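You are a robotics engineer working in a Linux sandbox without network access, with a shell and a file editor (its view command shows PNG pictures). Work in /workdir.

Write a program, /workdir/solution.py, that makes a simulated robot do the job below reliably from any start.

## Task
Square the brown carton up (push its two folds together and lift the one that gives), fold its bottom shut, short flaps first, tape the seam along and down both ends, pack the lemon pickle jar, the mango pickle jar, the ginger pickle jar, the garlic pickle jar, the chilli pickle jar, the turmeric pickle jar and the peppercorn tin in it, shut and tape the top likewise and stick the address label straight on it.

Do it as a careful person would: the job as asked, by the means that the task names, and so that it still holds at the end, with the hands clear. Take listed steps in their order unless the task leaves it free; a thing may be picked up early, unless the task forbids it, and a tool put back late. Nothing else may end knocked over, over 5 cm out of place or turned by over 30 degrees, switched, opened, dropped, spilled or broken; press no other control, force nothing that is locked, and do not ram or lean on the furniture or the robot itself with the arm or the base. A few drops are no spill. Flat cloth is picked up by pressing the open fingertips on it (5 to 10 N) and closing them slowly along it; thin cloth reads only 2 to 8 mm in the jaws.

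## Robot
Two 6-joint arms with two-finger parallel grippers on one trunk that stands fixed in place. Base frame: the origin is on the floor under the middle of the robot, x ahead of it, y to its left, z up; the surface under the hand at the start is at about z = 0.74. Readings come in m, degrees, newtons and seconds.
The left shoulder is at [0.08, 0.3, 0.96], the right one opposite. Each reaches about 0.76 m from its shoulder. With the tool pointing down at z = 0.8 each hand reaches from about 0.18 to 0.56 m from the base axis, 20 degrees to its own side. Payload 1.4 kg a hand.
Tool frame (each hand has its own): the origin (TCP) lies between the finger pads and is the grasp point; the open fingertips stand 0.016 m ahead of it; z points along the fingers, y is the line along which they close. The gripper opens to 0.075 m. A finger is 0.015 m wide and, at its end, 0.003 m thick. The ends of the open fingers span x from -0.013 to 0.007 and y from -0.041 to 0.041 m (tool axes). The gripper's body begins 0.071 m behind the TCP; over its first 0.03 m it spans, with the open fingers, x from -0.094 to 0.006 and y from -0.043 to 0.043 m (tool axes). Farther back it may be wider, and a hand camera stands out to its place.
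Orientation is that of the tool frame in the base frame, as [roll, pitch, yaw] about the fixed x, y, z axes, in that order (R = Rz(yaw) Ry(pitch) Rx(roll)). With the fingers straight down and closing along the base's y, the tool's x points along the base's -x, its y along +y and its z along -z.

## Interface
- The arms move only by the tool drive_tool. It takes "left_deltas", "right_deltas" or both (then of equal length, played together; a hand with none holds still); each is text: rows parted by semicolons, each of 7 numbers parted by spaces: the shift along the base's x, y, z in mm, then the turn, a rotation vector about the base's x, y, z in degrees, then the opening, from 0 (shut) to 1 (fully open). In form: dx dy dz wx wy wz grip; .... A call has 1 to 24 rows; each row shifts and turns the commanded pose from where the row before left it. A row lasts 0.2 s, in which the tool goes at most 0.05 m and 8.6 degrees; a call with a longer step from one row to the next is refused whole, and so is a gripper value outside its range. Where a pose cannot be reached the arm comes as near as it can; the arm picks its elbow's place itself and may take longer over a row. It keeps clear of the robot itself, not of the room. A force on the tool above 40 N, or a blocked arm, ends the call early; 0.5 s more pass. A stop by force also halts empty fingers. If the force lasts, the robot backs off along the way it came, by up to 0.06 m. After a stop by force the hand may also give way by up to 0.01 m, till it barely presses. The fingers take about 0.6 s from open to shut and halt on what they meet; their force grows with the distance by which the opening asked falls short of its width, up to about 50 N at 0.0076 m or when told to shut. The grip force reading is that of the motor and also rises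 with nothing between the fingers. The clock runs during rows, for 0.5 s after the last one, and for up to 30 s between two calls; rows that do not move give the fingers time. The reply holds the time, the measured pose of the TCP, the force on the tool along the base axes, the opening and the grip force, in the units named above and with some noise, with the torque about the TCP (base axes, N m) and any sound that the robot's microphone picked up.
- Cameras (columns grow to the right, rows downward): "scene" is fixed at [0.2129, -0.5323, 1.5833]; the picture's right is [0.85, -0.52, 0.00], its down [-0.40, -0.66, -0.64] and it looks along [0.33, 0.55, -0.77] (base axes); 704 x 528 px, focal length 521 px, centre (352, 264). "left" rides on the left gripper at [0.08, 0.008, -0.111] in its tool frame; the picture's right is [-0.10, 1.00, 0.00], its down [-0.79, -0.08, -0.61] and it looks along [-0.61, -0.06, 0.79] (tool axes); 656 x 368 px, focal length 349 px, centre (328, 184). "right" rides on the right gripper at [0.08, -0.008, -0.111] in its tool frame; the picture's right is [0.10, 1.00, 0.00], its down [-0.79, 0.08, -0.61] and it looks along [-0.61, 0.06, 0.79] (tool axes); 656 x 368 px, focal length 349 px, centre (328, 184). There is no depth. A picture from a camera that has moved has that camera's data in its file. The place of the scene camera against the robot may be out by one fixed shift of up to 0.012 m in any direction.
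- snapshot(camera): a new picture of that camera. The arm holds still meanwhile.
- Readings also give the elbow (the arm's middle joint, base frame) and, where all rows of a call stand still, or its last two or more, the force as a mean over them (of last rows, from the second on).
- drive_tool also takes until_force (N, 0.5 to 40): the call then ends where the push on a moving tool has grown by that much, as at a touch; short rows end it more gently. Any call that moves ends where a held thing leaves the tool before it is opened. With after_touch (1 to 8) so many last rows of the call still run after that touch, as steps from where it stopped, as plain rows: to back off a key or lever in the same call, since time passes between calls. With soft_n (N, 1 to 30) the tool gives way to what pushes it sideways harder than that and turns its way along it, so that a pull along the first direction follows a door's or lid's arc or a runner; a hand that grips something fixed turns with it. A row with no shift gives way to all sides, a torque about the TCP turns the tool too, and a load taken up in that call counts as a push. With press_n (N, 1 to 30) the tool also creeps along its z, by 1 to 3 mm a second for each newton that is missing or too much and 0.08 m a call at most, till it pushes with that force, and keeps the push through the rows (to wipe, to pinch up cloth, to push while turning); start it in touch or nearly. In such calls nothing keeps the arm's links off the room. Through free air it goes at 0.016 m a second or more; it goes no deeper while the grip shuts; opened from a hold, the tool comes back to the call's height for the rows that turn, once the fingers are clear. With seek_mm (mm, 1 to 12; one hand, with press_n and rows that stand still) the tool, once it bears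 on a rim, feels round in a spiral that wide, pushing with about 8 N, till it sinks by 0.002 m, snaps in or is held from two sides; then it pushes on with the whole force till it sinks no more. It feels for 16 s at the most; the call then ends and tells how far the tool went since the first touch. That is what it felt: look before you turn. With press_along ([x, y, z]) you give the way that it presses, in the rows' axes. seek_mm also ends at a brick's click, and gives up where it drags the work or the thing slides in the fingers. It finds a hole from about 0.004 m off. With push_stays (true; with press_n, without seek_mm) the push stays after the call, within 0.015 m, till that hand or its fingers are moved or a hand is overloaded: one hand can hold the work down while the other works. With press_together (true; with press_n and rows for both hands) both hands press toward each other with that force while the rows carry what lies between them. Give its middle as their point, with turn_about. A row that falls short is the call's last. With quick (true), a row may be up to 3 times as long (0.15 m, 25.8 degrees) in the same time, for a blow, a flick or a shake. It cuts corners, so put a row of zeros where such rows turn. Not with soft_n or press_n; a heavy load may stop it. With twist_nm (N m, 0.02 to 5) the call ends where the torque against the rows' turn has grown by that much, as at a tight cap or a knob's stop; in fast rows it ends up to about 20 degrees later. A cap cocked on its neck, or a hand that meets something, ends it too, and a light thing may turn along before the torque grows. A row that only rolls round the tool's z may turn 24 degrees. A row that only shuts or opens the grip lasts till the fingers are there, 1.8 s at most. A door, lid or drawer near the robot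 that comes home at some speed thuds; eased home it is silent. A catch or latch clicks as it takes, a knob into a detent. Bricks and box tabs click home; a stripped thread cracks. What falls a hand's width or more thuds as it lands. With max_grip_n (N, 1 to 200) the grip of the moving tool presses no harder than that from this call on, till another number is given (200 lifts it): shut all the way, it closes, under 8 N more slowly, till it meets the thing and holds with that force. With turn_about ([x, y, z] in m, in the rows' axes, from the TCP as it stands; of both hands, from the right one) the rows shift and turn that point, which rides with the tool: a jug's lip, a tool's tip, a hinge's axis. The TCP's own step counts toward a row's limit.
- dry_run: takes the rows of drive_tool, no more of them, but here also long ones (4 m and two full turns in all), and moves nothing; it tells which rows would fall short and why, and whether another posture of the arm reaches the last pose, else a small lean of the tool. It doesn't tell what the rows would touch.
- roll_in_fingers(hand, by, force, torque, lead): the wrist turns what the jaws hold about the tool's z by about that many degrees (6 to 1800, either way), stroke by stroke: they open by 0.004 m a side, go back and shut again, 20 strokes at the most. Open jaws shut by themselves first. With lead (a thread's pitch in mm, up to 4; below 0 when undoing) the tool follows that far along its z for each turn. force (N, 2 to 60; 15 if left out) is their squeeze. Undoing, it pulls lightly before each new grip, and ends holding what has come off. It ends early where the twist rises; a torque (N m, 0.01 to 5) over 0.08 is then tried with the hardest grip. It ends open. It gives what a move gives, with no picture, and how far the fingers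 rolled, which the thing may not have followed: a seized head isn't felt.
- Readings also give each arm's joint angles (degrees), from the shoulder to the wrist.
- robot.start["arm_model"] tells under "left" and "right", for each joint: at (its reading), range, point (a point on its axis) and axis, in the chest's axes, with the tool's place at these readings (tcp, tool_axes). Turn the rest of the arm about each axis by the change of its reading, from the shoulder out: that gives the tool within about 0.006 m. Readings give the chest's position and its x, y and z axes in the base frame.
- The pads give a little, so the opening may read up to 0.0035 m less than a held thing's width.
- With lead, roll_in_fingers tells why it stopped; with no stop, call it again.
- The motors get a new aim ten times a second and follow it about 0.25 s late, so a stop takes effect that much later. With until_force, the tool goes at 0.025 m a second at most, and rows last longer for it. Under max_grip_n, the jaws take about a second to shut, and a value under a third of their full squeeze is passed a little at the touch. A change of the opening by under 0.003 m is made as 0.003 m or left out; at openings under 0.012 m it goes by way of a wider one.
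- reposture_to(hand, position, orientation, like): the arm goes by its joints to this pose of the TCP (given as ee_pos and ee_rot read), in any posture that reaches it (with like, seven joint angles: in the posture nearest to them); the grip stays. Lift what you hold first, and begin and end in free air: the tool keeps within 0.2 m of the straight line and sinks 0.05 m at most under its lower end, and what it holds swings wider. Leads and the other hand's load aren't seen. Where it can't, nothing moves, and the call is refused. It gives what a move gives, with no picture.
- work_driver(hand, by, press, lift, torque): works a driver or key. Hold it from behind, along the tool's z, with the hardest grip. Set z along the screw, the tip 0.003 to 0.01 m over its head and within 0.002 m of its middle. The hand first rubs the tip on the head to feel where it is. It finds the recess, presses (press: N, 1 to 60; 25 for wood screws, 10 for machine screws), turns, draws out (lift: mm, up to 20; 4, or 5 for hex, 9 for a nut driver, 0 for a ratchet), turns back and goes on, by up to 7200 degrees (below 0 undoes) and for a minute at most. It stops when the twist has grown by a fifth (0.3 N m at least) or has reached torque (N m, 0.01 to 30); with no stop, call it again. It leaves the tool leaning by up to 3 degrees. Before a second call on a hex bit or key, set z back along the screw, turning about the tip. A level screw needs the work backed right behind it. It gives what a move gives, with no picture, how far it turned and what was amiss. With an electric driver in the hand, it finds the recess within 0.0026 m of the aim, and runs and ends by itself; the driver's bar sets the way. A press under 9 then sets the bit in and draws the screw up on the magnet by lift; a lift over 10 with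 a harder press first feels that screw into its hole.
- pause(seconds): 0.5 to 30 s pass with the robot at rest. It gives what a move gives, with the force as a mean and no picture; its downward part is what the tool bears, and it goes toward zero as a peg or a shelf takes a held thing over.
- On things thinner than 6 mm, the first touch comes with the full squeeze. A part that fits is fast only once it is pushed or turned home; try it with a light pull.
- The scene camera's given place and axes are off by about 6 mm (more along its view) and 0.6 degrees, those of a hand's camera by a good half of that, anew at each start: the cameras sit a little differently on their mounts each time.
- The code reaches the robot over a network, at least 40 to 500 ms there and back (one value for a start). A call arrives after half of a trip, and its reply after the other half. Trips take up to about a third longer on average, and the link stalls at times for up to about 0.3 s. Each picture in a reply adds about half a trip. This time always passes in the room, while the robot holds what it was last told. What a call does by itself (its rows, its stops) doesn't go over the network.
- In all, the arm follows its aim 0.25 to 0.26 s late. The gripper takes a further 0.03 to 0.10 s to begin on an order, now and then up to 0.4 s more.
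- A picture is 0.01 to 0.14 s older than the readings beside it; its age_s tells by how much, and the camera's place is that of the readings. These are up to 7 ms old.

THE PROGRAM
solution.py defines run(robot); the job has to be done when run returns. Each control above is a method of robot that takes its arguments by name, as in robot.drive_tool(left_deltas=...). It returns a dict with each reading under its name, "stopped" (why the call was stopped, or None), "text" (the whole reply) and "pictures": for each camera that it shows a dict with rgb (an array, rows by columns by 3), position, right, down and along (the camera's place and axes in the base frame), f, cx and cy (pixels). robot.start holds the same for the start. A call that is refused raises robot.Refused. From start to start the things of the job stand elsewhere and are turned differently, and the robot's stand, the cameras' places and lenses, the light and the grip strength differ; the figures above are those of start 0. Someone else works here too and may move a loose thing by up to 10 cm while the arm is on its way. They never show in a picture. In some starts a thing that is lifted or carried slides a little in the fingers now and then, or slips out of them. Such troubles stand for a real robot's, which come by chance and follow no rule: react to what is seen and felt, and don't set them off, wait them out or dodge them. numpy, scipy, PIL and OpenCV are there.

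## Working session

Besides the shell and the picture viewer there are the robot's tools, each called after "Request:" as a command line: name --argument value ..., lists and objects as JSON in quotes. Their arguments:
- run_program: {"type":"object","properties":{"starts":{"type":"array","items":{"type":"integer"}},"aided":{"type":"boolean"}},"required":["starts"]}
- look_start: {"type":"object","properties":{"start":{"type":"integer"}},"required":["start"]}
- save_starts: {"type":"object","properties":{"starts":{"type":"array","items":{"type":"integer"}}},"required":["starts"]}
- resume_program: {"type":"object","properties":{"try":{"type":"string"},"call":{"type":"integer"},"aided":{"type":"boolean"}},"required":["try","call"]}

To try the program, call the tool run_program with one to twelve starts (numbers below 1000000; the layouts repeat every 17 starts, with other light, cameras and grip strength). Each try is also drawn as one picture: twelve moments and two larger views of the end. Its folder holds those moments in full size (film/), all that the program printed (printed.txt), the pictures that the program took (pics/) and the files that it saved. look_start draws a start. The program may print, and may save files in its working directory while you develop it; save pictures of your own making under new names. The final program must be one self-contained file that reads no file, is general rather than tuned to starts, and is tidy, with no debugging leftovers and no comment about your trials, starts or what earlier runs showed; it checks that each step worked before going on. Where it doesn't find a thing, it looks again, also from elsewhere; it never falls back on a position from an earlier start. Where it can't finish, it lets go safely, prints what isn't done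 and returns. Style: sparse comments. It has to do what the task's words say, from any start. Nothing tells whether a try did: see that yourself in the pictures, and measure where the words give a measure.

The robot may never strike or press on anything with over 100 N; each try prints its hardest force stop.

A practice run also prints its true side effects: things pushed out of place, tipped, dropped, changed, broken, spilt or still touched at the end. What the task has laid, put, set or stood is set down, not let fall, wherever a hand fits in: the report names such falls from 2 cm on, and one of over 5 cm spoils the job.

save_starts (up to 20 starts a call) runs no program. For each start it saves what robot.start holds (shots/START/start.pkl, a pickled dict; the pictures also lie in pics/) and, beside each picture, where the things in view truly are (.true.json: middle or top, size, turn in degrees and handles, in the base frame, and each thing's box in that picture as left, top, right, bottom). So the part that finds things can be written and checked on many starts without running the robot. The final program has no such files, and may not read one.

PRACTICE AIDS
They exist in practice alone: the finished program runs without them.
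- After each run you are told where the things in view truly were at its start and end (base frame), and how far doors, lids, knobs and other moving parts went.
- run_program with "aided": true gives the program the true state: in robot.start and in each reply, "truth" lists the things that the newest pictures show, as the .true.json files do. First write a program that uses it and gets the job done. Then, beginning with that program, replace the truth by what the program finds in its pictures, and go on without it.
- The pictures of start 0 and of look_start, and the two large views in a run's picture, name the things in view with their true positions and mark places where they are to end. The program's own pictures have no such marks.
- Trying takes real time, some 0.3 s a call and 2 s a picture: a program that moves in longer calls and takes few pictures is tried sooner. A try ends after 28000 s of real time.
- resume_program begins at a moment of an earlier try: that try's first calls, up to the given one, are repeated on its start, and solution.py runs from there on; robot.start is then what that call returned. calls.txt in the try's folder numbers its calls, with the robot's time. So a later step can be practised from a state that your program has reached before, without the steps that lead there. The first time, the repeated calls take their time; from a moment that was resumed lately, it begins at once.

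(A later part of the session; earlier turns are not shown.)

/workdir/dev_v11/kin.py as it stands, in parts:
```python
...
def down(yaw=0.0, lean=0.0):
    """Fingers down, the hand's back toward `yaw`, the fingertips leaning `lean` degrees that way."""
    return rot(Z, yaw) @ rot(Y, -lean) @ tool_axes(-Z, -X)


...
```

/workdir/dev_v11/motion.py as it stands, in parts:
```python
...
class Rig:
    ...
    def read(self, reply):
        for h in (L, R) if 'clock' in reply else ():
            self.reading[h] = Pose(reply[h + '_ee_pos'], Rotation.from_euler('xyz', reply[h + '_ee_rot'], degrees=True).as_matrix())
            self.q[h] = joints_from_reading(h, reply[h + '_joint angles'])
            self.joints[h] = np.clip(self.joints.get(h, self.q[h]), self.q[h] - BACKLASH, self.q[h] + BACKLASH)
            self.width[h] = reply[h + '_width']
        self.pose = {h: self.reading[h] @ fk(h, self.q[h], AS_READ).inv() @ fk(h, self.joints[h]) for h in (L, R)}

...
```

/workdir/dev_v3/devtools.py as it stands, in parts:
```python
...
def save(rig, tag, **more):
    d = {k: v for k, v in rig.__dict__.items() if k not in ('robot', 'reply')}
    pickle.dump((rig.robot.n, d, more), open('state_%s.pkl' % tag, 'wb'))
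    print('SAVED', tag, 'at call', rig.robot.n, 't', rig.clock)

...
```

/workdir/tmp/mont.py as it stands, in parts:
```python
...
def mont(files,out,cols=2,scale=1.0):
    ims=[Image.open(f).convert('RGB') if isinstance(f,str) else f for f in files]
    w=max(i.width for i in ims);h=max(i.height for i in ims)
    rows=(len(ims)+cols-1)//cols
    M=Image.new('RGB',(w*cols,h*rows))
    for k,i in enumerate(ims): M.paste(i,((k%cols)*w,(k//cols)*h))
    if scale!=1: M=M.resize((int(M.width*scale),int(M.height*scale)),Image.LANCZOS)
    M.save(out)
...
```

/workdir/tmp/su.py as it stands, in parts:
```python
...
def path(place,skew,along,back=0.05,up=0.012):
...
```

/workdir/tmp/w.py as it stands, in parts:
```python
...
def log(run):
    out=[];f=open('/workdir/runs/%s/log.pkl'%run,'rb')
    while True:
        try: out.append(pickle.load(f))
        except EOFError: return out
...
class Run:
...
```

```bash
cd /workdir/runs; sed -n '/== 1 /,/== 2 /p' 110_start74/notes.txt | cut -c1-150 | head -130
```

```text
== 1 square the carton up: call 19 t 26
#22 lid turmer lean 26 was [-2, 2] now [-1, 3]
#36 lid chilli lean 14 was [-1, 2] now [0, 5]
#50 lid mango  lean 0 was [-1, 3] now [1, 3]
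#65 lid chilli lean 0 was [0, 3] now [-1, 4]
#80 carton lying [431, 33] [90.  2.  0.] share 0.99 ERR [-4, 1] 0.4 true [2.]
#84 miss 0.0009 0.7484
#86 arc 0 0.3766 0.7426 0.7476 moved [4, 10] [2.]
#88 arc 8 0.3707 0.7434 0.7683 moved [4, 11] [9.]
#90 arc 14 0.3656 0.7438 0.7877 moved [4, 11] [16.]
#92 arc 25 0.3598 0.743 0.8173 moved [4, 11] [28.]
#94 arc 45 0.3435 0.7425 0.861 moved [4, 11] [48.]
#96 arc 60 0.3236 0.7426 0.8856 moved [4, 10] [63.]
#98 arc 80 0.2903 0.7423 0.9028 moved [3, 10] [82.]
#100 arc 102 0.2318 0.7422 0.8981 moved [3, 8] [110.]
!! #102 stopped in row 6 (right hand): the force on the tool passed its limit at 40 N (the readings are from after the stop); the commanded pose is no
#114 carton lying [428, 179] [91.  4.  0.] share 0.81 ERR [-3, 153] 1.1 true [86.]
#117 carton lying [408, 39] [181.  74.   0.] share 0.85 ERR [-23, 13] 90.6 true [86.]
#121 carton lying [418, 51] [175.  72.   0.] share 0.77 ERR [-13, 25] 85.0 true [86.]
#125 carton lying [408, 29] [181.  75.   0.] share 0.85 ERR [-23, 3] 90.6 true [86.]
#128 carton lying [409, 40] [180.  74.   0.] share 0.85 ERR [-22, 14] 90.2 true [86.]
#132 carton lying [420, 55] [173.  72.   0.] share 0.77 ERR [-11, 29] 82.7 true [86.]
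#136 carton lying [410, 30] [180.  76.   0.] share 0.86 ERR [-21, 4] 90.2 true [86.]
#140 carton lying [416, 40] [175.  76.   0.] share 0.77 ERR [-15, 14] 84.9 true [86.]
#144 carton lying [409, 34] [180.  75.   0.] share 0.85 ERR [-23, 7] 91.2 true [86.]
#148 carton lying [419, 54] [170.  72.   0.] share 0.78 ERR [-13, 27] 81.2 true [86.]
#152 carton lying [409, 31] [180.  75.   0.] share 0.85 ERR [-23, 4] 90.8 true [86.]
#156 carton lying [418, 44] [172.  74.   0.] share 0.78 ERR [-14, 17] 83.3 true [86.]
#160 carton lying [409, 27] [180.  75.   0.] share 0.85 ERR [-23, 0] 90.8 true [86.]
#163 carton lying [410, 34] [180.  75.   0.] share 0.85 ERR [-22, 7] 90.8 true [86.]
#167 carton lying [418, 53] [171.  73.   0.] share 0.77 ERR [-14, 26] 82.1 true [86.]
#171 carton lying [410, 27] [181.  76.   0.] share 0.85 ERR [-22, 0] 91.6 true [86.]
#175 carton lying [422, 47] [171.  74.   0.] share 0.78 ERR [-10, 20] 82.0 true [86.]
#179 carton lying [411, 29] [179.  76.   0.] share 0.85 ERR [-21, 2] 90.0 true [86.]
#183 carton lying [422, 47] [169.  74.   0.] share 0.78 ERR [-10, 20] 80.0 true [86.]
#187 carton lying [412, 32] [178.  76.   0.] share 0.86 ERR [-20, 5] 89.0 true [86.]
!! #187 the flat carton does not give [297]
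#199 carton lying [408, 26] [181.  76.   0.] share 0.84 ERR [-24, -1] 92.0 true [86.]
#202 carton lying [412, 45] [180.  75.   0.] share 0.85 ERR [-20, 18] 91.0 true [86.]
#206 carton lying [426, 70] [170.  72.   0.] share 0.77 ERR [-6, 43] 81.3 true [86.]
#210 carton lying [409, 34] [179.  75.   0.] share 0.85 ERR [-23, 7] 90.2 true [86.]
#214 carton lying [421, 48] [173.  73.   0.] share 0.77 ERR [-11, 21] 84.0 true [86.]
#218 carton lying [409, 31] [180.  75.   0.] share 0.85 ERR [-23, 4] 90.7 true [86.]
#221 carton lying [411, 38] [179.  75.   0.] share 0.85 ERR [-21, 11] 90.4 true [86.]
#225 carton lying [420, 48] [174.  72.   0.] share 0.77 ERR [-12, 21] 84.9 true [85.]
#229 carton lying [411, 32] [181.  75.   0.] share 0.85 ERR [-21, 5] 91.9 true [85.]
#233 carton lying [423, 49] [172.  73.   0.] share 0.78 ERR [-9, 22] 82.9 true [85.]
#237 carton lying [410, 33] [179.  75.   0.] share 0.85 ERR [-22, 6] 90.4 true [85.]
#240 carton lying [410, 40] [181.  75.   0.] share 0.85 ERR [-22, 13] 91.9 true [85.]
#244 carton lying [417, 50] [175.  69.   0.] share 0.78 ERR [-15, 23] 85.9 true [85.]
#248 carton lying [411, 36] [178.  75.   0.] share 0.85 ERR [-21, 9] 89.4 true [85.]
#252 carton lying [419, 54] [169.  69.   0.] share 0.77 ERR [-13, 27] 80.4 true [85.]
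#256 carton lying [411, 30] [180.  76.   0.] share 0.85 ERR [-21, 3] 90.9 true [85.]
#260 carton lying [417, 49] [170.  70.   0.] share 0.78 ERR [-15, 22] 80.9 true [85.]
#264 carton lying [410, 28] [180.  76.   0.] share 0.85 ERR [-22, 1] 90.6 true [85.]
#267 carton lying [411, 30] [180.  76.   0.] share 0.85 ERR [-21, 3] 90.9 true [85.]
#270 carton lying [411, 35] [180.  75.   0.] share 0.85 ERR [-21, 8] 90.9 true [85.]
#274 carton lying [421, 53] [170.  72.   0.] share 0.76 ERR [-11, 26] 80.9 true [85.]
#278 carton lying [411, 30] [180.  76.   0.] share 0.85 ERR [-21, 3] 90.9 true [85.]
#281 carton lying [411, 35] [180.  75.   0.] share 0.85 ERR [-21, 8] 90.9 true [85.]
#284 carton lying [411, 37] [180.  75.   0.] share 0.85 ERR [-21, 10] 90.9 true [85.]
!! #284 the flat carton does not give [297]
#296 carton lying [408, 26] [180.  75.   0.] share 0.84 ERR [-24, -1] 91.0 true [85.]
#299 carton lying [410, 35] [180.  75.   0.] share 0.85 ERR [-22, 8] 91.3 true [85.]
#302 carton lying [410, 35] [180.  75.   0.] share 0.85 ERR [-22, 8] 91.3 true [85.]
#305 carton lying [412, 41] [181.  76.   0.] share 0.83 ERR [-20, 14] 91.6 true [85.]
#308 carton lying [412, 37] [178.  75.   0.] share 0.86 ERR [-20, 10] 88.5 true [85.]
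#312 carton lying [420, 46] [173.  72.   0.] share 0.77 ERR [-12, 19] 83.8 true [85.]
#316 carton lying [410, 31] [179.  75.   0.] share 0.85 ERR [-22, 4] 89.7 true [85.]
#319 carton lying [410, 35] [180.  75.   0.] share 0.85 ERR [-22, 8] 90.7 true [85.]
#322 carton lying [410, 36] [180.  75.   0.] share 0.85 ERR [-22, 9] 91.0 true [85.]
#325 carton lying [413, 44] [178.  75.   0.] share 0.84 ERR [-19, 17] 89.3 true [85.]
#328 carton lying [411, 29] [180.  75.   0.] share 0.85 ERR [-21, 2] 91.3 true [85.]
#332 carton lying [417, 39] [174.  72.   0.] share 0.79 ERR [-15, 12] 85.3 true [83.]
#336 carton lying [410, 30] [179.  75.   0.] share 0.85 ERR [-22, 3] 89.6 true [83.]
#339 carton lying [411, 37] [179.  75.   0.] share 0.85 ERR [-21, 10] 90.4 true [83.]
#343 carton lying [421, 53] [171.  69.   0.] share 0.78 ERR [-11, 26] 81.9 true [83.]
#347 carton lying [409, 29] [180.  75.   0.] share 0.85 ERR [-23, 2] 90.9 true [83.]
#350 carton lying [411, 37] [179.  75.   0.] share 0.85 ERR [-21, 10] 90.4 true [83.]
#353 carton lying [411, 38] [179.  75.   0.] share 0.85 ERR [-21, 11] 90.4 true [83.]
#357 carton lying [419, 49] [174.  68.   0.] share 0.77 ERR [-13, 22] 84.5 true [83.]
#361 carton lying [411, 26] [181.  76.   0.] share 0.85 ERR [-21, -1] 92.0 true [83.]
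#364 carton lying [411, 37] [179.  75.   0.] share 0.85 ERR [-21, 10] 90.4 true [83.]
#367 carton lying [411, 33] [180.  75.   0.] share 0.85 ERR [-21, 6] 91.2 true [83.]
#370 carton lying [411, 38] [178.  75.   0.] share 0.83 ERR [-21, 11] 88.9 true [83.]
#373 carton lying [412, 28] [178.  76.   0.] share 0.85 ERR [-20, 1] 89.4 true [83.]
#377 carton lying [417, 35] [173.  74.   0.] share 0.78 ERR [-15, 8] 84.1 true [83.]
#381 carton lying [411, 27] [180.  76.   0.] share 0.85 ERR [-21, 0] 90.7 true [83.]
#384 carton lying [410, 40] [180.  76.   0.] share 0.85 ERR [-22, 13] 90.9 true [83.]
#388 carton lying [418, 50] [175.  64.   0.] share 0.77 ERR [-14, 23] 85.8 true [83.]
#392 carton lying [411, 24] [180.  77.   0.] share 0.85 ERR [-21, -3] 90.9 true [83.]
#395 carton lying [410, 40] [180.  76.   0.] share 0.85 ERR [-22, 13] 90.9 true [83.]
#398 carton lying [413, 40] [180.  76.   0.] share 0.85 ERR [-19, 13] 90.9 true [83.]
#402 carton lying [418, 51] [174.  68.   0.] share 0.76 ERR [-14, 24] 84.9 true [83.]
#406 carton lying [411, 25] [181.  76.   0.] share 0.85 ERR [-21, -2] 91.7 true [83.]
#409 carton lying [410, 40] [180.  76.   0.] share 0.85 ERR [-22, 13] 90.9 true [83.]
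#413 carton lying [416, 51] [175.  64.   0.] share 0.77 ERR [-16, 24] 85.8 true [83.]
#417 carton lying [410, 27] [180.  76.   0.] share 0.85 ERR [-22, 0] 90.9 true [83.]
#420 carton lying [411, 29] [180.  75.   0.] share 0.84 ERR [-21, 2] 90.9 true [83.]
#423 carton lying [412, 36] [179.  76.   0.] share 0.85 ERR [-20, 9] 90.2 true [83.]
#426 carton lying [413, 41] [178.  76.   0.] share 0.84 ERR [-19, 14] 89.4 true [83.]
#429 carton lying [412, 27] [179.  76.   0.] share 0.85 ERR [-20, 0] 90.2 true [83.]
!! #429 the flat carton does not give [297]
#441 carton lying [411, 25] [179.  76.   0.] share 0.85 ERR [-21, -2] 90.2 true [83.]
#444 carton lying [412, 37] [179.  76.   0.] share 0.85 ERR [-20, 10] 90.2 true [83.]
#447 carton lying [412, 37] [179.  76.   0.] share 0.85 ERR [-20, 10] 90.2 true [83.]
#450 carton lying [414, 40] [178.  76.   0.] share 0.84 ERR [-18, 13] 89.2 true [83.]
#453 carton lying [411, 25] [179.  76.   0.] share 0.85 ERR [-21, -2] 90.2 true [83.]
#456 carton lying [405, 22] [170.  74.   0.] share 0.87 ERR [-27, -5] 80.9 true [83.]
#460 carton lying [436, -35] [194. 104.   0.] share 0.69 ERR [3, -62] 104.6 true [60.]
#464 carton lying [409, 32] [165.  74.   0.] share 0.78 ERR [-24, 5] 75.9 true [60.]
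#467 carton lying [400, 60] [151.  40.   0.] share 0.80 ERR [-33, 33] 62.4 true [60.]
#470 carton lying [395, 61] [155.  40.   0.] share 0.79 ERR [-38, 34] 66.0 true [60.]
#473 carton lying [416, 34] [168.  76.   0.] share 0.78 ERR [-17, 7] 79.4 true [60.]
#476 carton lying [403, 63] [145.  41.   0.] share 0.81 ERR [-30, 36] 55.9 true [60.]
#479 carton lying [430, 32] [89. 58.  0.] share 0.94 ERR [-3, 5] -0.1 true [60.]
#483 carton lying [432, 30] [88. 59.  0.] share 0.97 ERR [-1, 3] -0.7 true [60.]
#486 arc 58.0 0.3021 0.7425 0.8735 moved [1, -3] [71.]
#488 arc 60 0.2985 0.7425 0.8757 moved [1, -3] [73.]
#490 arc 80 0.2711 0.7423 0.8916 moved [1, -3] [90.]
#492 arc 102 0.2118 0.7422 0.863 moved [-11, -55] [135.]
#495 arc 134 0.2763 0.9509 0.8743 moved [-9, -48] [135.]
#497 arc 100 0.3067 0.9511 0.9069 moved [5, -5] [106.]
#502 carton lying [434, 29] [85. 91.  0.] share 0.90 ERR [-3, 4] 0.0 true [93.]
== 2 stand it bottom up: call 502 t 729
```

```bash
cd /workdir/tmp; cat lg.py; python lg.py 110_start79 625 626 | cut -c1-700; python lg.py 110_start76 636 637 638 639| cut -c1-900; tail -n 12 ../runs/110_start76/calls.txt | cut -c1-200
```

```text
import sys,pickle
from w import *
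run=sys.argv[1]; want=[int(a) for a in sys.argv[2:]]
for n,name,a,r in log(run):
    if n in want:
        print('#',n,name,{k:(v if not isinstance(v,str) else v[:0]+'%d rows'%(v.count(';')+1)) for k,v in a.items()}); 
        print('   ',[l for l in r['text'].split('\n') if not re.match(r'(left|right|chest|clock)[_ :]',l) or 'joint' in l or 'elbow' in l])
# 625 drive_tool {'right_deltas': '2 rows'}
    ['left_joint angles: [21.0, -43.1, 0.0, 112.7, 66.2, 105.4, -32.5]', 'left_elbow: [-0.09, 0.357, 1.1529]', 'right_joint angles: [6.1, 41.3, 0.0, 102.0, -4.0, 100.8, -76.6]', 'right_elbow: [0.253, -0.2791, 1.1578]', "right joints allow a turn about the tool's z of: [200.0, -40.0]"]
# 626 drive_tool {'max_grip_n': 200, 'right_deltas': '1 rows'}
    ['left_joint angles: [21.0, -43.1, 0.0, 112.7, 66.2, 105.4, -32.5]', 'left_elbow: [-0.0901, 0.3581, 1.153]', 'right_joint angles: [6.1, 38.8, 0.0, 101.2, -6.0, 101.0, -76.6]', 'right_elbow: [0.244, -0.2801, 1.166]', "right joints allow a turn about the tool's z of: [200.0, -40.0]"]
# 636 drive_tool {'right_deltas': '12 rows'}
    ['left_joint angles: [19.1, -44.8, 0.0, 112.9, 65.4, 101.7, -29.4]', 'left_elbow: [-0.0968, 0.3539, 1.1471]', 'right_joint angles: [63.4, 63.5, 0.0, 64.9, 83.4, 153.2, 39.1]', 'right_elbow: [0.1751, -0.0711, 1.0779]', "right joints allow a turn about the tool's z of: [80.0, -160.0]"]
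# 637 drive_tool {'right_deltas': '5 rows'}
    ['left_joint angles: [19.1, -44.8, 0.0, 112.9, 65.4, 101.7, -29.4]', 'left_elbow: [-0.0968, 0.3539, 1.1471]', 'right_joint angles: [63.6, 63.4, 0.0, 64.9, 83.9, 153.7, 38.9]', 'right_elbow: [0.174, -0.071, 1.078]', "right joints allow a turn about the tool's z of: [80.0, -160.0]"]
# 638 pause {'seconds': 0.5}
    ['left_joint angles: [19.1, -44.8, 0.0, 112.9, 65.4, 101.7, -29.4]', 'left_elbow: [-0.0968, 0.3539, 1.1471]', 'right_joint angles: [73.4, 49.9, 0.0, 68.4, 83.7, 148.7, 34.8]', 'right_elbow: [0.124, -0.087, 1.1299]']
# 639 snapshot {'camera': '1 rows'}
    ['taken']tail: cannot open '../runs/110_start76/calls.txt' for reading: No such file or directory
```

```bash
cd /workdir/tmp; cat w.py; sed -n '/== 12/,$p' ../runs/110_start70/notes.txt | cut -c1-200;  sed -n '/== 12/,$p' ../runs/110_start77/notes.txt | cut -c1-200; for r in 68 69 71 72 73 75 78 79; do grep 'label up\|label down' ../runs/110_start$r/notes.txt | cut -c1-200; done
```

```text
import sys,glob,time,json,pickle,os,re
sys.path.insert(0,'/workdir/dev');sys.path.insert(0,'/workdir/tmp')
from devtools import *
from PIL import Image,ImageDraw
from mont import mont
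def log(run):
    out=[];f=open('/workdir/runs/%s/log.pkl'%run,'rb')
    while True:
        try: out.append(pickle.load(f))
        except EOFError: return out
def shot(path):
    path=path.replace('.png','');j=json.load(open(path+'.json'));j['rgb']=np.array(Image.open(path+'.png').convert('RGB'));return j
class Run:
    def __init__(s,run,state=None):
        s.run=run; s.log=log(run); st=sorted(glob.glob('/workdir/runs/%s/state_*.pkl'%run),key=os.path.getmtime)
        n,s.d,s.err=pickle.load(open(st[-1],'rb')); s.err={h:np.r_[e,0][:10] for h,e in s.err.items()}; ERROR.update(s.err)
        fs=sorted((f for f in glob.glob('/workdir/runs/%s/pics/*.png'%run) if '/000_' not in f),key=lambda f:int(f.split('/')[-1].split('_')[0])); s.snaps={}; last=None
        ns=[e for e in s.log if e[1]=='snapshot']; fs=fs[len(fs)-len(ns):] if len(fs)>len(ns) else fs; k=0
        for n,name,a,r in s.log:
            if 'clock' in r: last=r
            if name=='snapshot': s.snaps[n]=(fs[k],a['camera'],last,r); k+=1
    def view(s,n):
        ERROR.update(s.err); f,h,last,r=s.snaps[n]; p=shot(f); Q={x:joints_from_reading(x,last[x+'_joint angles']) for x in (L,R)}
        c=View(h,p,Q.get(h),Q.get(h)); c.truth={t['name']:t for t in r.get('truth',[])}; c.rgb=p['rgb']; c.n=n; c.last=last
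        if h!='scene': c.hide_fingers(last[h+'_width'])
        c.correct(ERROR.get(h),s.d['lenses'][h]); c.balance(s.d['casts'][h])
        for x in (L,R):
            if x!=h: c.hide(all_balls(x,fk(x,Q[x]),last[x+'_width']))
        return c
    def show(s,ns,cols=2,scale=0.7): mont([s.snaps[n][0] for n in ns],'/workdir/tmp/m.png',cols,scale)
if __name__=='__main__':
    r=Run(sorted(os.path.basename(d) for d in glob.glob('/workdir/runs/%s'%sys.argv[1]))[-1]); ks=sorted(r.snaps)
    ns=[min(ks,key=lambda k:abs(k-int(a))) for a in sys.argv[4:]]; print(ns); r.show(ns,int(sys.argv[2]),float(sys.argv[3]))
== 12 stick the label on: call 656 t 994
#660 stuck [  0.448  -0.062 137.76   -0.02   -0.026   3.9  ] 0.974 0.8767
#663 label [649, -412] -0 share 0.77 ERR [-1, -2] -0.5
#673 label up  moved [1, -1] [90. 90. 90. 90.] label [-280, 212, 62] yaw 43 tilt 42
!! #680 the controller broke the call off; the robot may have moved [751, 745]
!! #689 the controller broke the call off; the robot may have moved [750]
#701 stuck [  0.448  -0.062 137.14    0.015   0.028   0.24 ] 0.8405 0.9537
#705 stuck [  0.448  -0.061 137.26    0.017   0.027   3.   ] 0.8412 0.9527
== 13 press the label down: call 705 t 1052
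#715 stuck [  0.448  -0.061 137.26    0.017   0.028   3.   ] 0.8413 0.9545
== end: call 715 t 1081
== 12 stick the label on: call 646 t 1056
#650 stuck [  0.448  -0.055 137.29   -0.095  -0.12  -11.67 ] 0.9741 0.9702
#653 label [650, -316] -1 share 0.74 ERR [0, -6] -0.6
#664 label up  moved [2, 0] [90. 90. 90. 90.] label [-222, 143, 61] yaw 43 tilt 39
!! #670 the controller broke the call off; the robot may have moved [751, 745]
#682 stuck [  0.447  -0.052 136.72    0.008   0.031   1.86 ] 0.8132 0.9547
#686 stuck [  0.448  -0.054 136.09    0.009   0.03    4.62 ] 0.8135 0.9554
== 13 press the label down: call 686 t 1108
#696 stuck [  0.448  -0.055 137.61    0.011   0.029   2.37 ] 0.8132 0.9578
== end: call 696 t 1138
#581 label up  moved [2, 3] [90. 90. 90. 90.] label [-350, 91, 63] yaw 67 tilt 40
#590 label down  moved [2, 4] [90. 90. 90. 90.] label [8, 28, 2] yaw 1 tilt 0
== 13 press the label down: call 594 t 996
#636 label up  moved [4, -6] [90. 90. 90. 90.] label [-272, 214, 63] yaw 59 tilt 43
#645 label down  moved [4, -6] [90. 90. 90. 90.] label [3, 33, 2] yaw -0 tilt 0
== 13 press the label down: call 649 t 949
#623 label up  moved [2, -4] [90. 90. 90. 90.] label [-244, 149, 62] yaw 44 tilt 41
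#633 label down  moved [2, -3] [90. 90. 90. 90.] label [8, 35, 2] yaw -1 tilt 1
== 13 press the label down: call 637 t 1047
#629 label up  moved [1, -4] [90. 90. 90. 90.] label [-288, 74, 62] yaw 34 tilt 41
#638 label down  moved [1, -4] [90. 90. 90. 90.] label [11, 34, 2] yaw 2 tilt 0
== 13 press the label down: call 642 t 1082
#596 label up  moved [1, 4] [90. 90. 90. 90.] label [-215, 79, 46] yaw 15 tilt 54
#604 label down  moved [1, 4] [90. 90. 90. 90.] label [8, 30, 2] yaw 3 tilt 1
== 13 press the label down: call 608 t 1040
#661 label up  moved [5, -7] [90. 90. 90. 90.] label [-315, 193, 57] yaw 60 tilt 40
#670 label down  moved [5, -7] [90. 90. 90. 90.] label [4, 31, 2] yaw 2 tilt 0
== 13 press the label down: call 674 t 1012
#627 label up  moved [4, -6] [90. 90. 90. 90.] label [-355, 164, 60] yaw 57 tilt 39
#637 label down  moved [4, -6] [90. 90. 90. 90.] label [2, 31, 2] yaw 0 tilt 0
== 13 press the label down: call 641 t 1028
#630 label up  moved [2, -1] [90. 90. 90. 90.] label [-205, 127, 47] yaw 35 tilt 57
#638 label down  moved [2, -1] [90. 90. 90. 90.] label [5, 27, 2] yaw 2 tilt 1
== 13 press the label down: call 642 t 963
```

```bash
cd /workdir/tmp; python - <<'E'
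from w import *
fs=[]
for run,ns in (('110_start70',(682,683,691,692)),('110_start76',(640,641)),('110_start77',(672,673))):
    r=Run(run); fs+=[r.snaps[n][0] for n in ns if n in r.snaps]
    for n in ns:
        t={t['name']:t for t in r.snaps[n][3].get('truth',[])}.get('address label'); print(run,n,r.snaps[n][1],t and (t['centre'],t['tilt'],t['yaw']))
mont(fs,'/workdir/tmp/m.png',2,0.9)
E
awk '{k=substr($1,2)+0; if (k>=674 && k<=698) print}' ../runs/110_start70/moves.txt | cut -c1-160; sed -n '678,692p' ../runs/110_start70/calls.txt | cut -c1-200
```

```text
110_start70 682 right ([0.418, -0.072, 0.84], 1, -131.0)
110_start70 683 scene ([0.418, -0.072, 0.84], 1, -131.0)
110_start70 691 right ([0.418, -0.072, 0.84], 1, -131.0)
110_start70 692 scene ([0.418, -0.072, 0.84], 1, -131.0)
110_start76 640 right ([0.411, -0.08, 0.84], 1, -132.0)
110_start76 641 scene ([0.411, -0.08, 0.84], 1, -132.0)
110_start77 672 right ([0.422, -0.067, 0.84], 0, -131.0)
110_start77 673 scene ([0.422, -0.067, 0.84], 0, -131.0)
#675 r tip[387, -51, 924] miss[0, -1, 4] F[-2, -10, 0] w0
#676 r tip[395, -60, 911] miss[1, 0, 2] F[0, -1, 0] w0
#677 r tip[396, -60, 911] miss[2, 0, 4] F[-2, -8, 1] w0
#678 r tip[385, -50, 848] miss[-1, 2, 0] F[-1, -5, 2] w0
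#679 r tip[384, -51, 851] miss[0, 3, 3] F[2, 5, -2] w15
#680 r tip[332, -1, 915] miss[0, 0, 0] F[0, 0, 0] w15
#684 l tip[267, 295, 1093] miss[-2, 2, -1] F[0, -1, 2] w0 r tip[332, -2, 914] miss[0, 1, 1] F[0, 4, 0] w15
#685 l tip[267, 295, 1092] miss[-2, 2, -1] F[-1, -1, 0] w30 r tip[332, -2, 914] miss[0, 1, 1] F[0, 3, 0] w30
#686 l tip[248, 295, 1110] miss[-4, 2, 2] F[0, 2, -2] w30 r tip[309, 13, 1006] miss[0, -1, 1] F[-1, 0, -2] w30
#689 l tip[262, 297, 1090] miss[0, 0, 0] F[0, 0, 0] w0 r tip[417, -306, 1031] miss[0, 0, 0] F[-3, 1, -2] w0
#693 l tip[262, 297, 1090] miss[0, 0, 0] F[0, 0, 0] w0 r tip[418, -306, 1031] miss[0, 0, 0] F[-2, 0, -1] w0
#694 l tip[262, 297, 1089] miss[0, 0, 0] F[0, 0, 0] w30 r tip[418, -306, 1031] miss[0, 0, 0] F[-2, 0, -2] w30
#695 l tip[243, 295, 1110] miss[-2, 2, 1] F[2, 3, -2] w30 r tip[408, -310, 1065] miss[-1, -1, -1] F[-3, 1, -3] w30
#698 l tip[261, 297, 1090] miss[1, 0, 0] F[-1, -3, 2] w0 r tip[410, -392, 1090] miss[0, 0, 0] F[3, -2, 3] w0
678 1025.5 s drive_tool
679 1027.2 s drive_tool
680 1032.3 s pause
681 1032.5 s snapshot
682 1032.6 s snapshot
683 1032.8 s snapshot
684 1034.1 s drive_tool
685 1035.2 s drive_tool
686 1036.8 s drive_tool
687 1037.6 s reposture_to
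688 1038.5 s reposture_to
689 1043.1 s pause
690 1043.2 s snapshot
691 1043.4 s snapshot
692 1043.5 s snapshot
```

View /workdir/tmp/m.png

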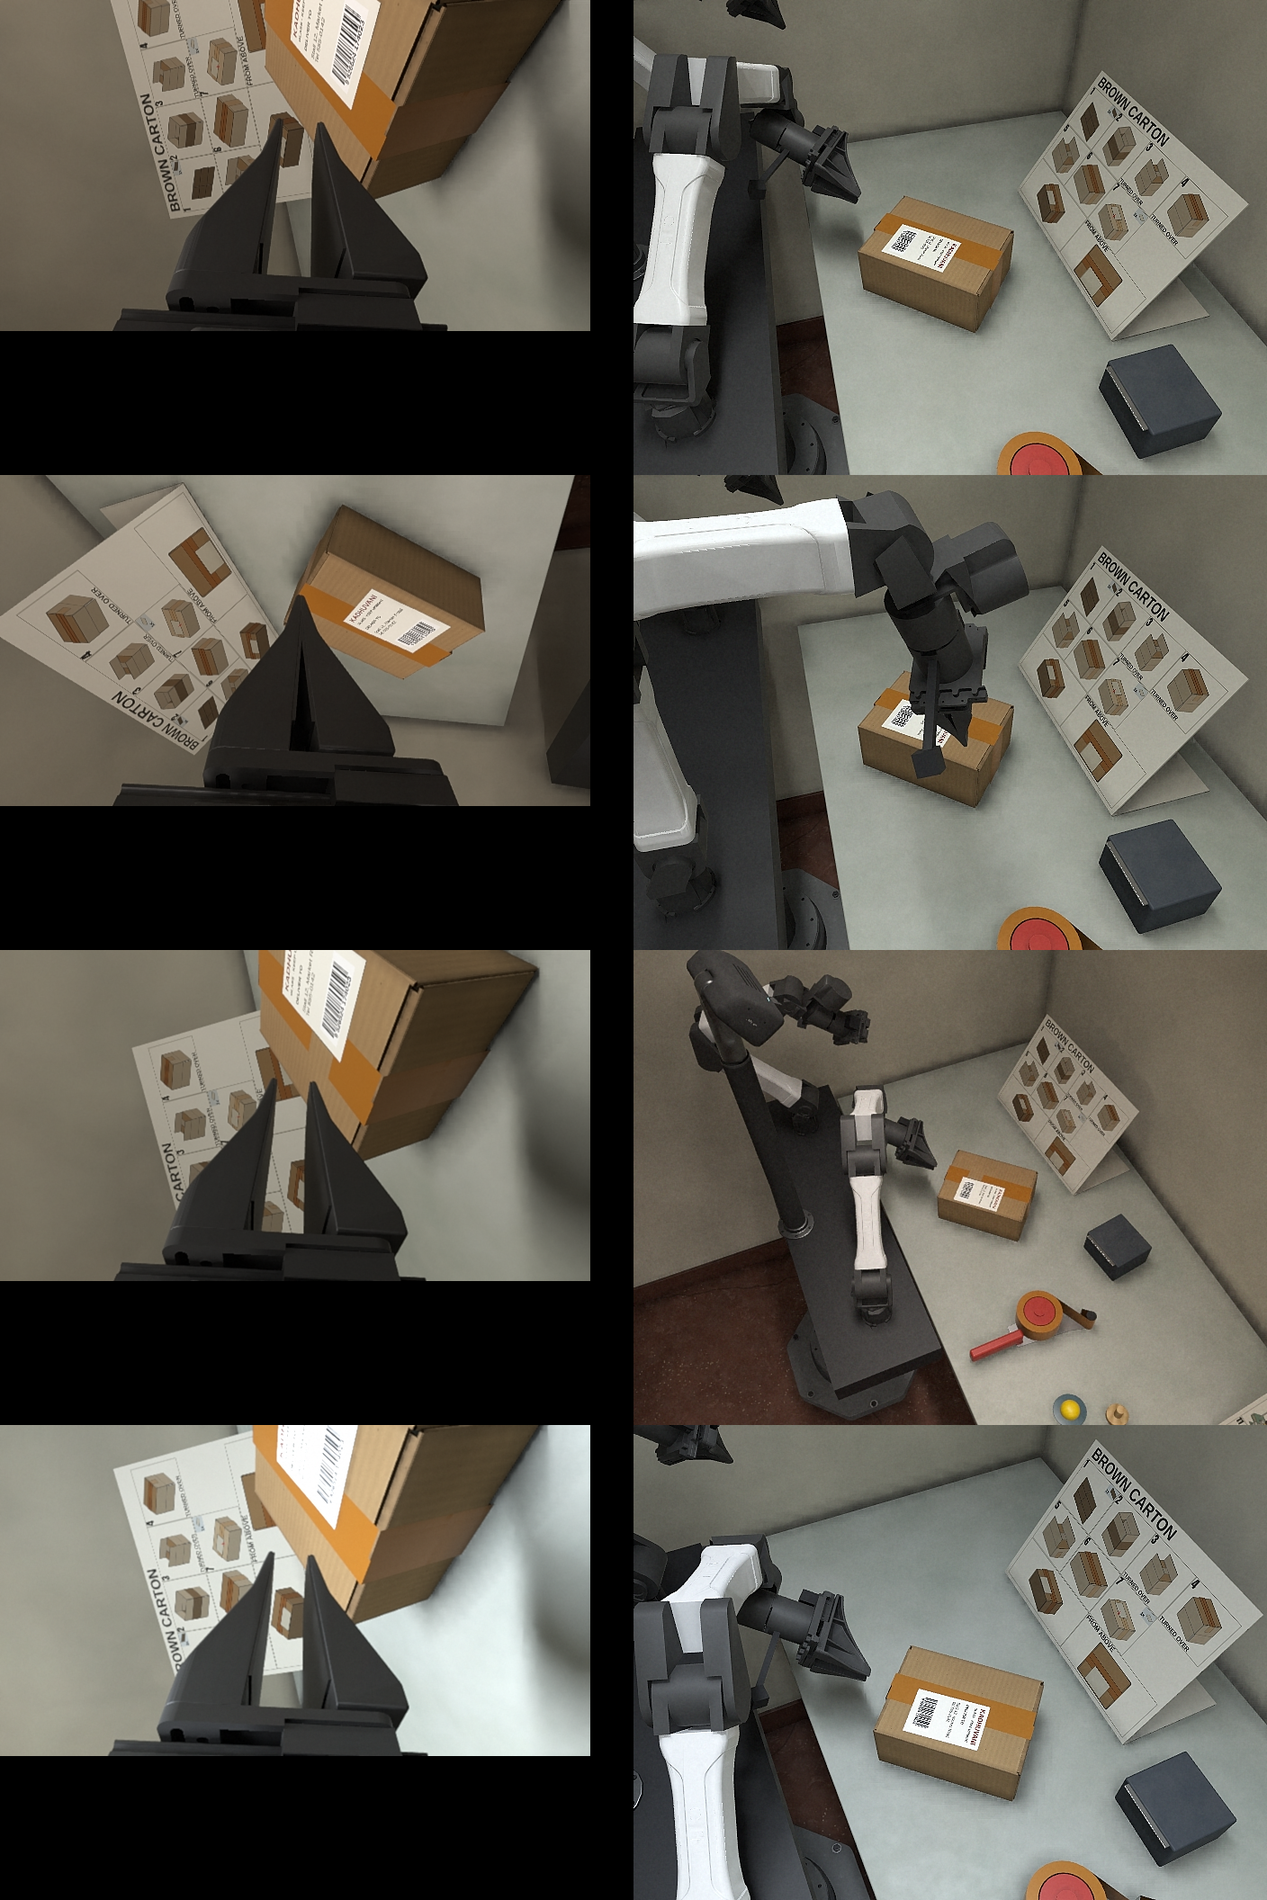

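```bash
cd /workdir/tmp; python - <<'E'
from w import *
import glob
for d in sorted(glob.glob('../runs/110_start*')+glob.glob('../runs/106_start*')):
    run=os.path.basename(d)
    try: r=Run(run)
    except Exception as e: print(run,e); continue
    notes=open(d+'/notes.txt').read()
    if '== 12' not in notes: continue
    k=int(re.search(r'== 12.*call (\d+)',notes).group(1))
    ns=[n for n in sorted(r.snaps) if n>k]; t=[os.path.getmtime(r.snaps[n][0]) for n in ns]
    print(run,time.strftime('%H:%M',time.gmtime(t[0])),' '.join('%d:%.0f'%(n,b-a) for n,a,b in zip(ns[1:],t,t[1:]) if b-a>8), 'BROKE' if 'broke' in notes else '', 'log end +%.0f'%(os.path.getmtime(d+'/log.pkl')-t[-1]), 'printed +%.0f'%(os.path.getmtime(d+'/printed.txt')-t[-1]))
E
ls -la --time-style=full-iso ../runs/110_start7[046] | cut -c24-120 | grep -v state_[2-9]
```

```text
106_start48 00:00  BROKE log end +1798204375 printed +1798204376
106_start51 00:00   log end +1798202890 printed +1798202890
106_start52 00:00   log end +1798202998 printed +1798202998
106_start58 00:00   log end +1798203961 printed +1798203961
106_start59 00:00   log end +1798203752 printed +1798203753
106_start60 00:00   log end +1798203149 printed +1798203149
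106_start62 00:00   log end +1798203000 printed +1798203000
106_start63 00:00   log end +1798202991 printed +1798202991
106_start64 00:00   log end +1798203160 printed +1798203160
106_start66 00:00   log end +1798202910 printed +1798202910
106_start67 00:00  BROKE log end +1798205852 printed +1798205852
110_start68 00:00   log end +1798211885 printed +1798211885
110_start69 00:00   log end +1798211505 printed +1798211506
110_start70 00:00  BROKE log end +1798215036 printed +1798215036
110_start71 00:00   log end +1798211813 printed +1798211813
110_start72 00:00   log end +1798211755 printed +1798211755
110_start73 00:00   log end +1798211778 printed +1798211778
110_start74 00:00   log end +1798212736 printed +1798210739
110_start75 00:00   log end +1798211640 printed +1798211640
110_start76 00:00  BROKE log end +1798213830 printed +1798212646
110_start77 00:00  BROKE log end +1798212895 printed +1798212895
110_start78 00:00   log end +1798211655 printed +1798211656
110_start79 00:00   log end +1798211692 printed +1798211692


ent    4096 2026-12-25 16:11:28.717742472 +0000 .
ent    4096 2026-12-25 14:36:02.685596259 +0000 ..
ent   15974 1970-01-01 00:00:00.000000000 +0000 calls.txt
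ent    4096 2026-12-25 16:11:28.629742476 +0000 film
ent 1203895 1970-01-01 00:00:00.000000000 +0000 film.png
ent 3037247 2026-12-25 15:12:05.569902489 +0000 fits.pkl
ent 3086612 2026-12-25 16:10:35.633744856 +0000 log.pkl
ent   33849 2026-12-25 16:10:31.473745043 +0000 moves.txt
ent    9150 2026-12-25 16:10:35.895936817 +0000 notes.txt
ent   16384 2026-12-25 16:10:35.620299052 +0000 pics
ent     280 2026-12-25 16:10:35.895936817 +0000 printed.txt
ent     109 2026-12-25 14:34:45.382750156 +0000 solution.py
ent    2462 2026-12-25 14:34:46.549004045 +0000 state_0.pkl
ent    5367 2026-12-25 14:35:36.171348550 +0000 state_1.pkl
ent    7027 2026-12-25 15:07:26.481068587 +0000 state_10.pkl
ent    7027 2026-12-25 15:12:05.972821376 +0000 state_11.pkl
ent    9099 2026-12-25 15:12:35.765407118 +0000 state_12.pkl
ent    9266 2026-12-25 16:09:31.126015716 +0000 state_13.pkl
ent    9266 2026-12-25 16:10:35.895936817 +0000 state_14.pkl



ent     4096 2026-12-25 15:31:02.045851451 +0000 .
ent     4096 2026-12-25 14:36:02.685596259 +0000 ..
ent    65536 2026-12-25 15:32:16.173848122 +0000 .link
ent 17171721 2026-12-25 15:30:28.825852943 +0000 fits.pkl
ent  4257184 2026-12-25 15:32:16.153848123 +0000 log.pkl
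ent    43243 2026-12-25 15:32:16.153848123 +0000 moves.txt
ent    16811 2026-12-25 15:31:49.101849338 +0000 notes.txt
ent    36864 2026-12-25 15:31:49.085874941 +0000 pics
ent      287 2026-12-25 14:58:58.697937827 +0000 printed.txt
ent      109 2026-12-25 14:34:46.614841801 +0000 solution.py
ent     2462 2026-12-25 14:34:47.835375377 +0000 state_0.pkl
ent     5367 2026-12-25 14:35:42.011779933 +0000 state_1.pkl
ent     7500 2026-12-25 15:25:36.864605956 +0000 state_10.pkl
ent     7511 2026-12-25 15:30:29.198728997 +0000 state_11.pkl
ent     9583 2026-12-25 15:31:02.047523211 +0000 state_12.pkl



ent    4096 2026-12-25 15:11:46.713903336 +0000 .
ent    4096 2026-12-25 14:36:02.685596259 +0000 ..
ent   36864 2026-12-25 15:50:29.957799001 +0000 .link
ent 3031647 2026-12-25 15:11:13.821904813 +0000 fits.pkl
ent 2809309 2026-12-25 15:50:29.865799006 +0000 log.pkl
ent   31535 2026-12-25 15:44:51.009814223 +0000 moves.txt
ent    8619 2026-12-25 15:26:48.373862843 +0000 notes.txt
ent   12288 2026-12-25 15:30:46.187959865 +0000 pics
ent     181 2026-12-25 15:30:46.209852162 +0000 printed.txt
ent     109 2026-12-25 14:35:19.969336156 +0000 solution.py
ent    2462 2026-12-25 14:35:21.218001484 +0000 state_0.pkl
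ent    5367 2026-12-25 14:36:15.960376724 +0000 state_1.pkl
ent    7058 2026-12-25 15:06:22.996782355 +0000 state_10.pkl
ent    7070 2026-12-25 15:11:14.468125744 +0000 state_11.pkl
ent    9142 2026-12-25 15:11:46.717143984 +0000 state_12.pkl
```

```bash
cd /workdir/tmp; python - <<'E'
import glob,os,re
for d in sorted(glob.glob('../runs/*_start*'),key=lambda d:int(os.path.basename(d).split('_')[0])):
    m=lambda k: os.path.getmtime(d+'/state_%d.pkl'%k) if os.path.exists(d+'/state_%d.pkl'%k) else None
    if not os.path.exists(d+'/notes.txt'): continue
    notes=open(d+'/notes.txt').read()
    if 'label up' not in notes: continue
    ts=[m(k) for k in range(15)]
    print(os.path.basename(d).ljust(12),' '.join('%4.0f'%(b-a) if a and b else '   -' for a,b in zip(ts,ts[1:])), 'BROKE' if 'broke' in notes else '', re.findall(r'label down.*label (.*)',notes), re.findall(r'label up.*label .* (tilt.*)',notes))
E
```

```text
094_start8     55  315   98   25  114   93  227   84  368  228  211   21   36   33  ['[-331, 59, -23] yaw 51 tilt 0'] ['tilt 0']
094_start12    57  293   49   31  113   96  241   84  466  190  444   29   55    -  ['[7, 38, 2] yaw 1 tilt 0'] ['tilt 45']
104_start2     58  369   55   39  110  121  280   98  393  171  247   26  146   61  ['[9, 33, 2] yaw 2 tilt 1'] ['tilt 46']
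104_start11    64  325   79   36  103  112  265   93  596  196  247   25   70   51  ['[13, 31, 2] yaw 2 tilt 0'] ['tilt 46']
104_start15    72  305   58   43  122  132  304  105  474  265  293   35   85   55  ['[8, 27, 3] yaw -0 tilt 2'] ['tilt 42']
104_start5     68  483   63   43  104  134  303  102  564  221  293   32 1604   54 BROKE ['[17, 31, 2] yaw 0 tilt 0'] ['tilt 41', 'tilt 1']
104_start9     59  446   77   32   98  115  255   91  392  197  246   28  728   76  ['[15, 34, 2] yaw -3 tilt 1'] ['tilt 45']
104_start4     71  401   63   49  111  139  317  108  479  199  489   35  192   75  ['[12, 37, 2] yaw -2 tilt 1'] ['tilt 41']
104_start3     60  262  207   40   98  120  270   90  440  202  247   27  190   50  ['[3, 38, 2] yaw -0 tilt 0'] ['tilt 39']
104_start7     67  397   62   40  102  129  285   98  433  223  455   31   77   58  ['[7, 38, 3] yaw 0 tilt 2'] ['tilt 41']
104_start13    69  565  115   42   98  130  267   94  599  194  283   32  195   54  ['[13, 35, 2] yaw -0 tilt 0'] ['tilt 41']
106_start63    43  264   42   26   74   95  233  133  406  199  254   26  166   53  ['[17, 36, 2] yaw -1 tilt 0'] ['tilt 44']
106_start62    49  250   72   30   84  107  251   91  455  196  280   33   76   51  ['[6, 26, 2] yaw 2 tilt 0'] ['tilt 54']
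106_start66    50  193   43   29   81  103  248   87  418  172  271   28   97   49  ['[6, 28, 2] yaw 1 tilt 0'] ['tilt 54']
106_start52    52  244   46   30   83  107  245   85  412  215  272   31   89   47  ['[2, 33, 3] yaw -1 tilt 2'] ['tilt 38']
106_start51    49  168   42   29   81   94  228   88  474  191  251   29  113   48  ['[12, 27, 2] yaw 2 tilt 0'] ['tilt 40']
106_start67    48  226   41   29   77   96  234   85  414  191  254   28 2492  630 BROKE ['[34, 34, 3] yaw -3 tilt 2'] ['tilt 43']
106_start48    52  257   48   32   89  114  280  111  576  233  295   33 1230   49 BROKE [] ['tilt 41']
106_start58    47  836   41   26   78   92  219   81  372  187  242   26  614   59  ['[3, 38, 2] yaw -1 tilt 1'] ['tilt 44']
106_start60    50  361   43   33   87  110  260  147  372  225  281   30  123   53  ['[20, 31, 2] yaw -1 tilt 0'] ['tilt 41']
106_start59    50  239   44   33   88  108  253   88  387  219  280   29  842   51  ['[8, 29, 2] yaw -1 tilt 1'] ['tilt 41']
106_start64    50  352   41   29   85  104  238   86  462  181  258   27  182   59  ['[3, 32, 2] yaw -0 tilt 0'] ['tilt 53']
110_start73    58  233   47   34  112  195  337  140  519  236  300   31  182   69  ['[8, 30, 2] yaw 3 tilt 1'] ['tilt 54']
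110_start68    51  173   45   32  110  181  314  129  551  195  274   31  370   65  ['[8, 28, 2] yaw 1 tilt 0'] ['tilt 40']
110_start70    50  348   50   49  147  145  433  127  400  213  279   30 3415   65 BROKE [] ['tilt 42']
110_start69    51  213   44   28   95  159  286  119  564  210  251   26   87   51  ['[3, 33, 2] yaw -0 tilt 0'] ['tilt 43']
110_start72    52  257  141   55  134  122  331  128  470  222  292   32   95   60  ['[11, 34, 2] yaw 2 tilt 0'] ['tilt 41']
110_start78    76  194   81   44  148  155  297  125  510  210  273   31   94   55  ['[2, 31, 2] yaw 0 tilt 0'] ['tilt 39']
110_start79    47  203   66   34  104  168  284  127  527  212  253   28  252   65  ['[5, 27, 2] yaw 2 tilt 1'] ['tilt 57']
110_start71    52  221   45   34  112  178  314  135  546  222  276   29  258   67  ['[8, 35, 2] yaw -1 tilt 1'] ['tilt 41']
110_start76    55  220   46   34  120  175  298  129  565  219  291   32    -    - BROKE [] ['tilt 40']
110_start75    46  380   79   43  125  106  308  113  448  203  263   29   83   52  ['[4, 31, 2] yaw 2 tilt 0'] ['tilt 40']
110_start77    58  521   78   50  106  133  335  117  413  189  281   32 1220   76 BROKE [] ['tilt 39']
110_start74    54 1605   50   34   95  106  271  102  508  225  292   33    -    -  [] ['tilt 53']
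```

```bash
cd /workdir/tmp; python - <<'E'
from w import *
ims=[]
for run in '110_start69 110_start72 110_start75 110_start78 110_start70 110_start76 110_start77 106_start67 106_start59 106_start58 106_start48 110_start68'.split():
    r=Run(run); notes=open('../runs/%s/notes.txt'%run).read()
    m=re.search(r'#(\d+) label down',notes); b=re.search(r'!! #(\d+) the controller',notes)
    k=min([int(m.group(1))-1] if m else []+[9999]) if not b or (m and int(m.group(1))<int(b.group(1))) else int(b.group(1))+2
    im=Image.open(r.snaps[k][0]).convert('RGB').crop((250,0,490,180)).resize((480,360),Image.LANCZOS); ImageDraw.Draw(im).text((5,345),run+' '+r.snaps[k][1],fill=(0,0,255)); ims.append(im)
M=Image.new('RGB',(1920,1080))
for i,im in enumerate(ims): M.paste(im,(480*(i%4),360*(i//4)))
M.save('m.png')
E
```

```text
(no output)
```

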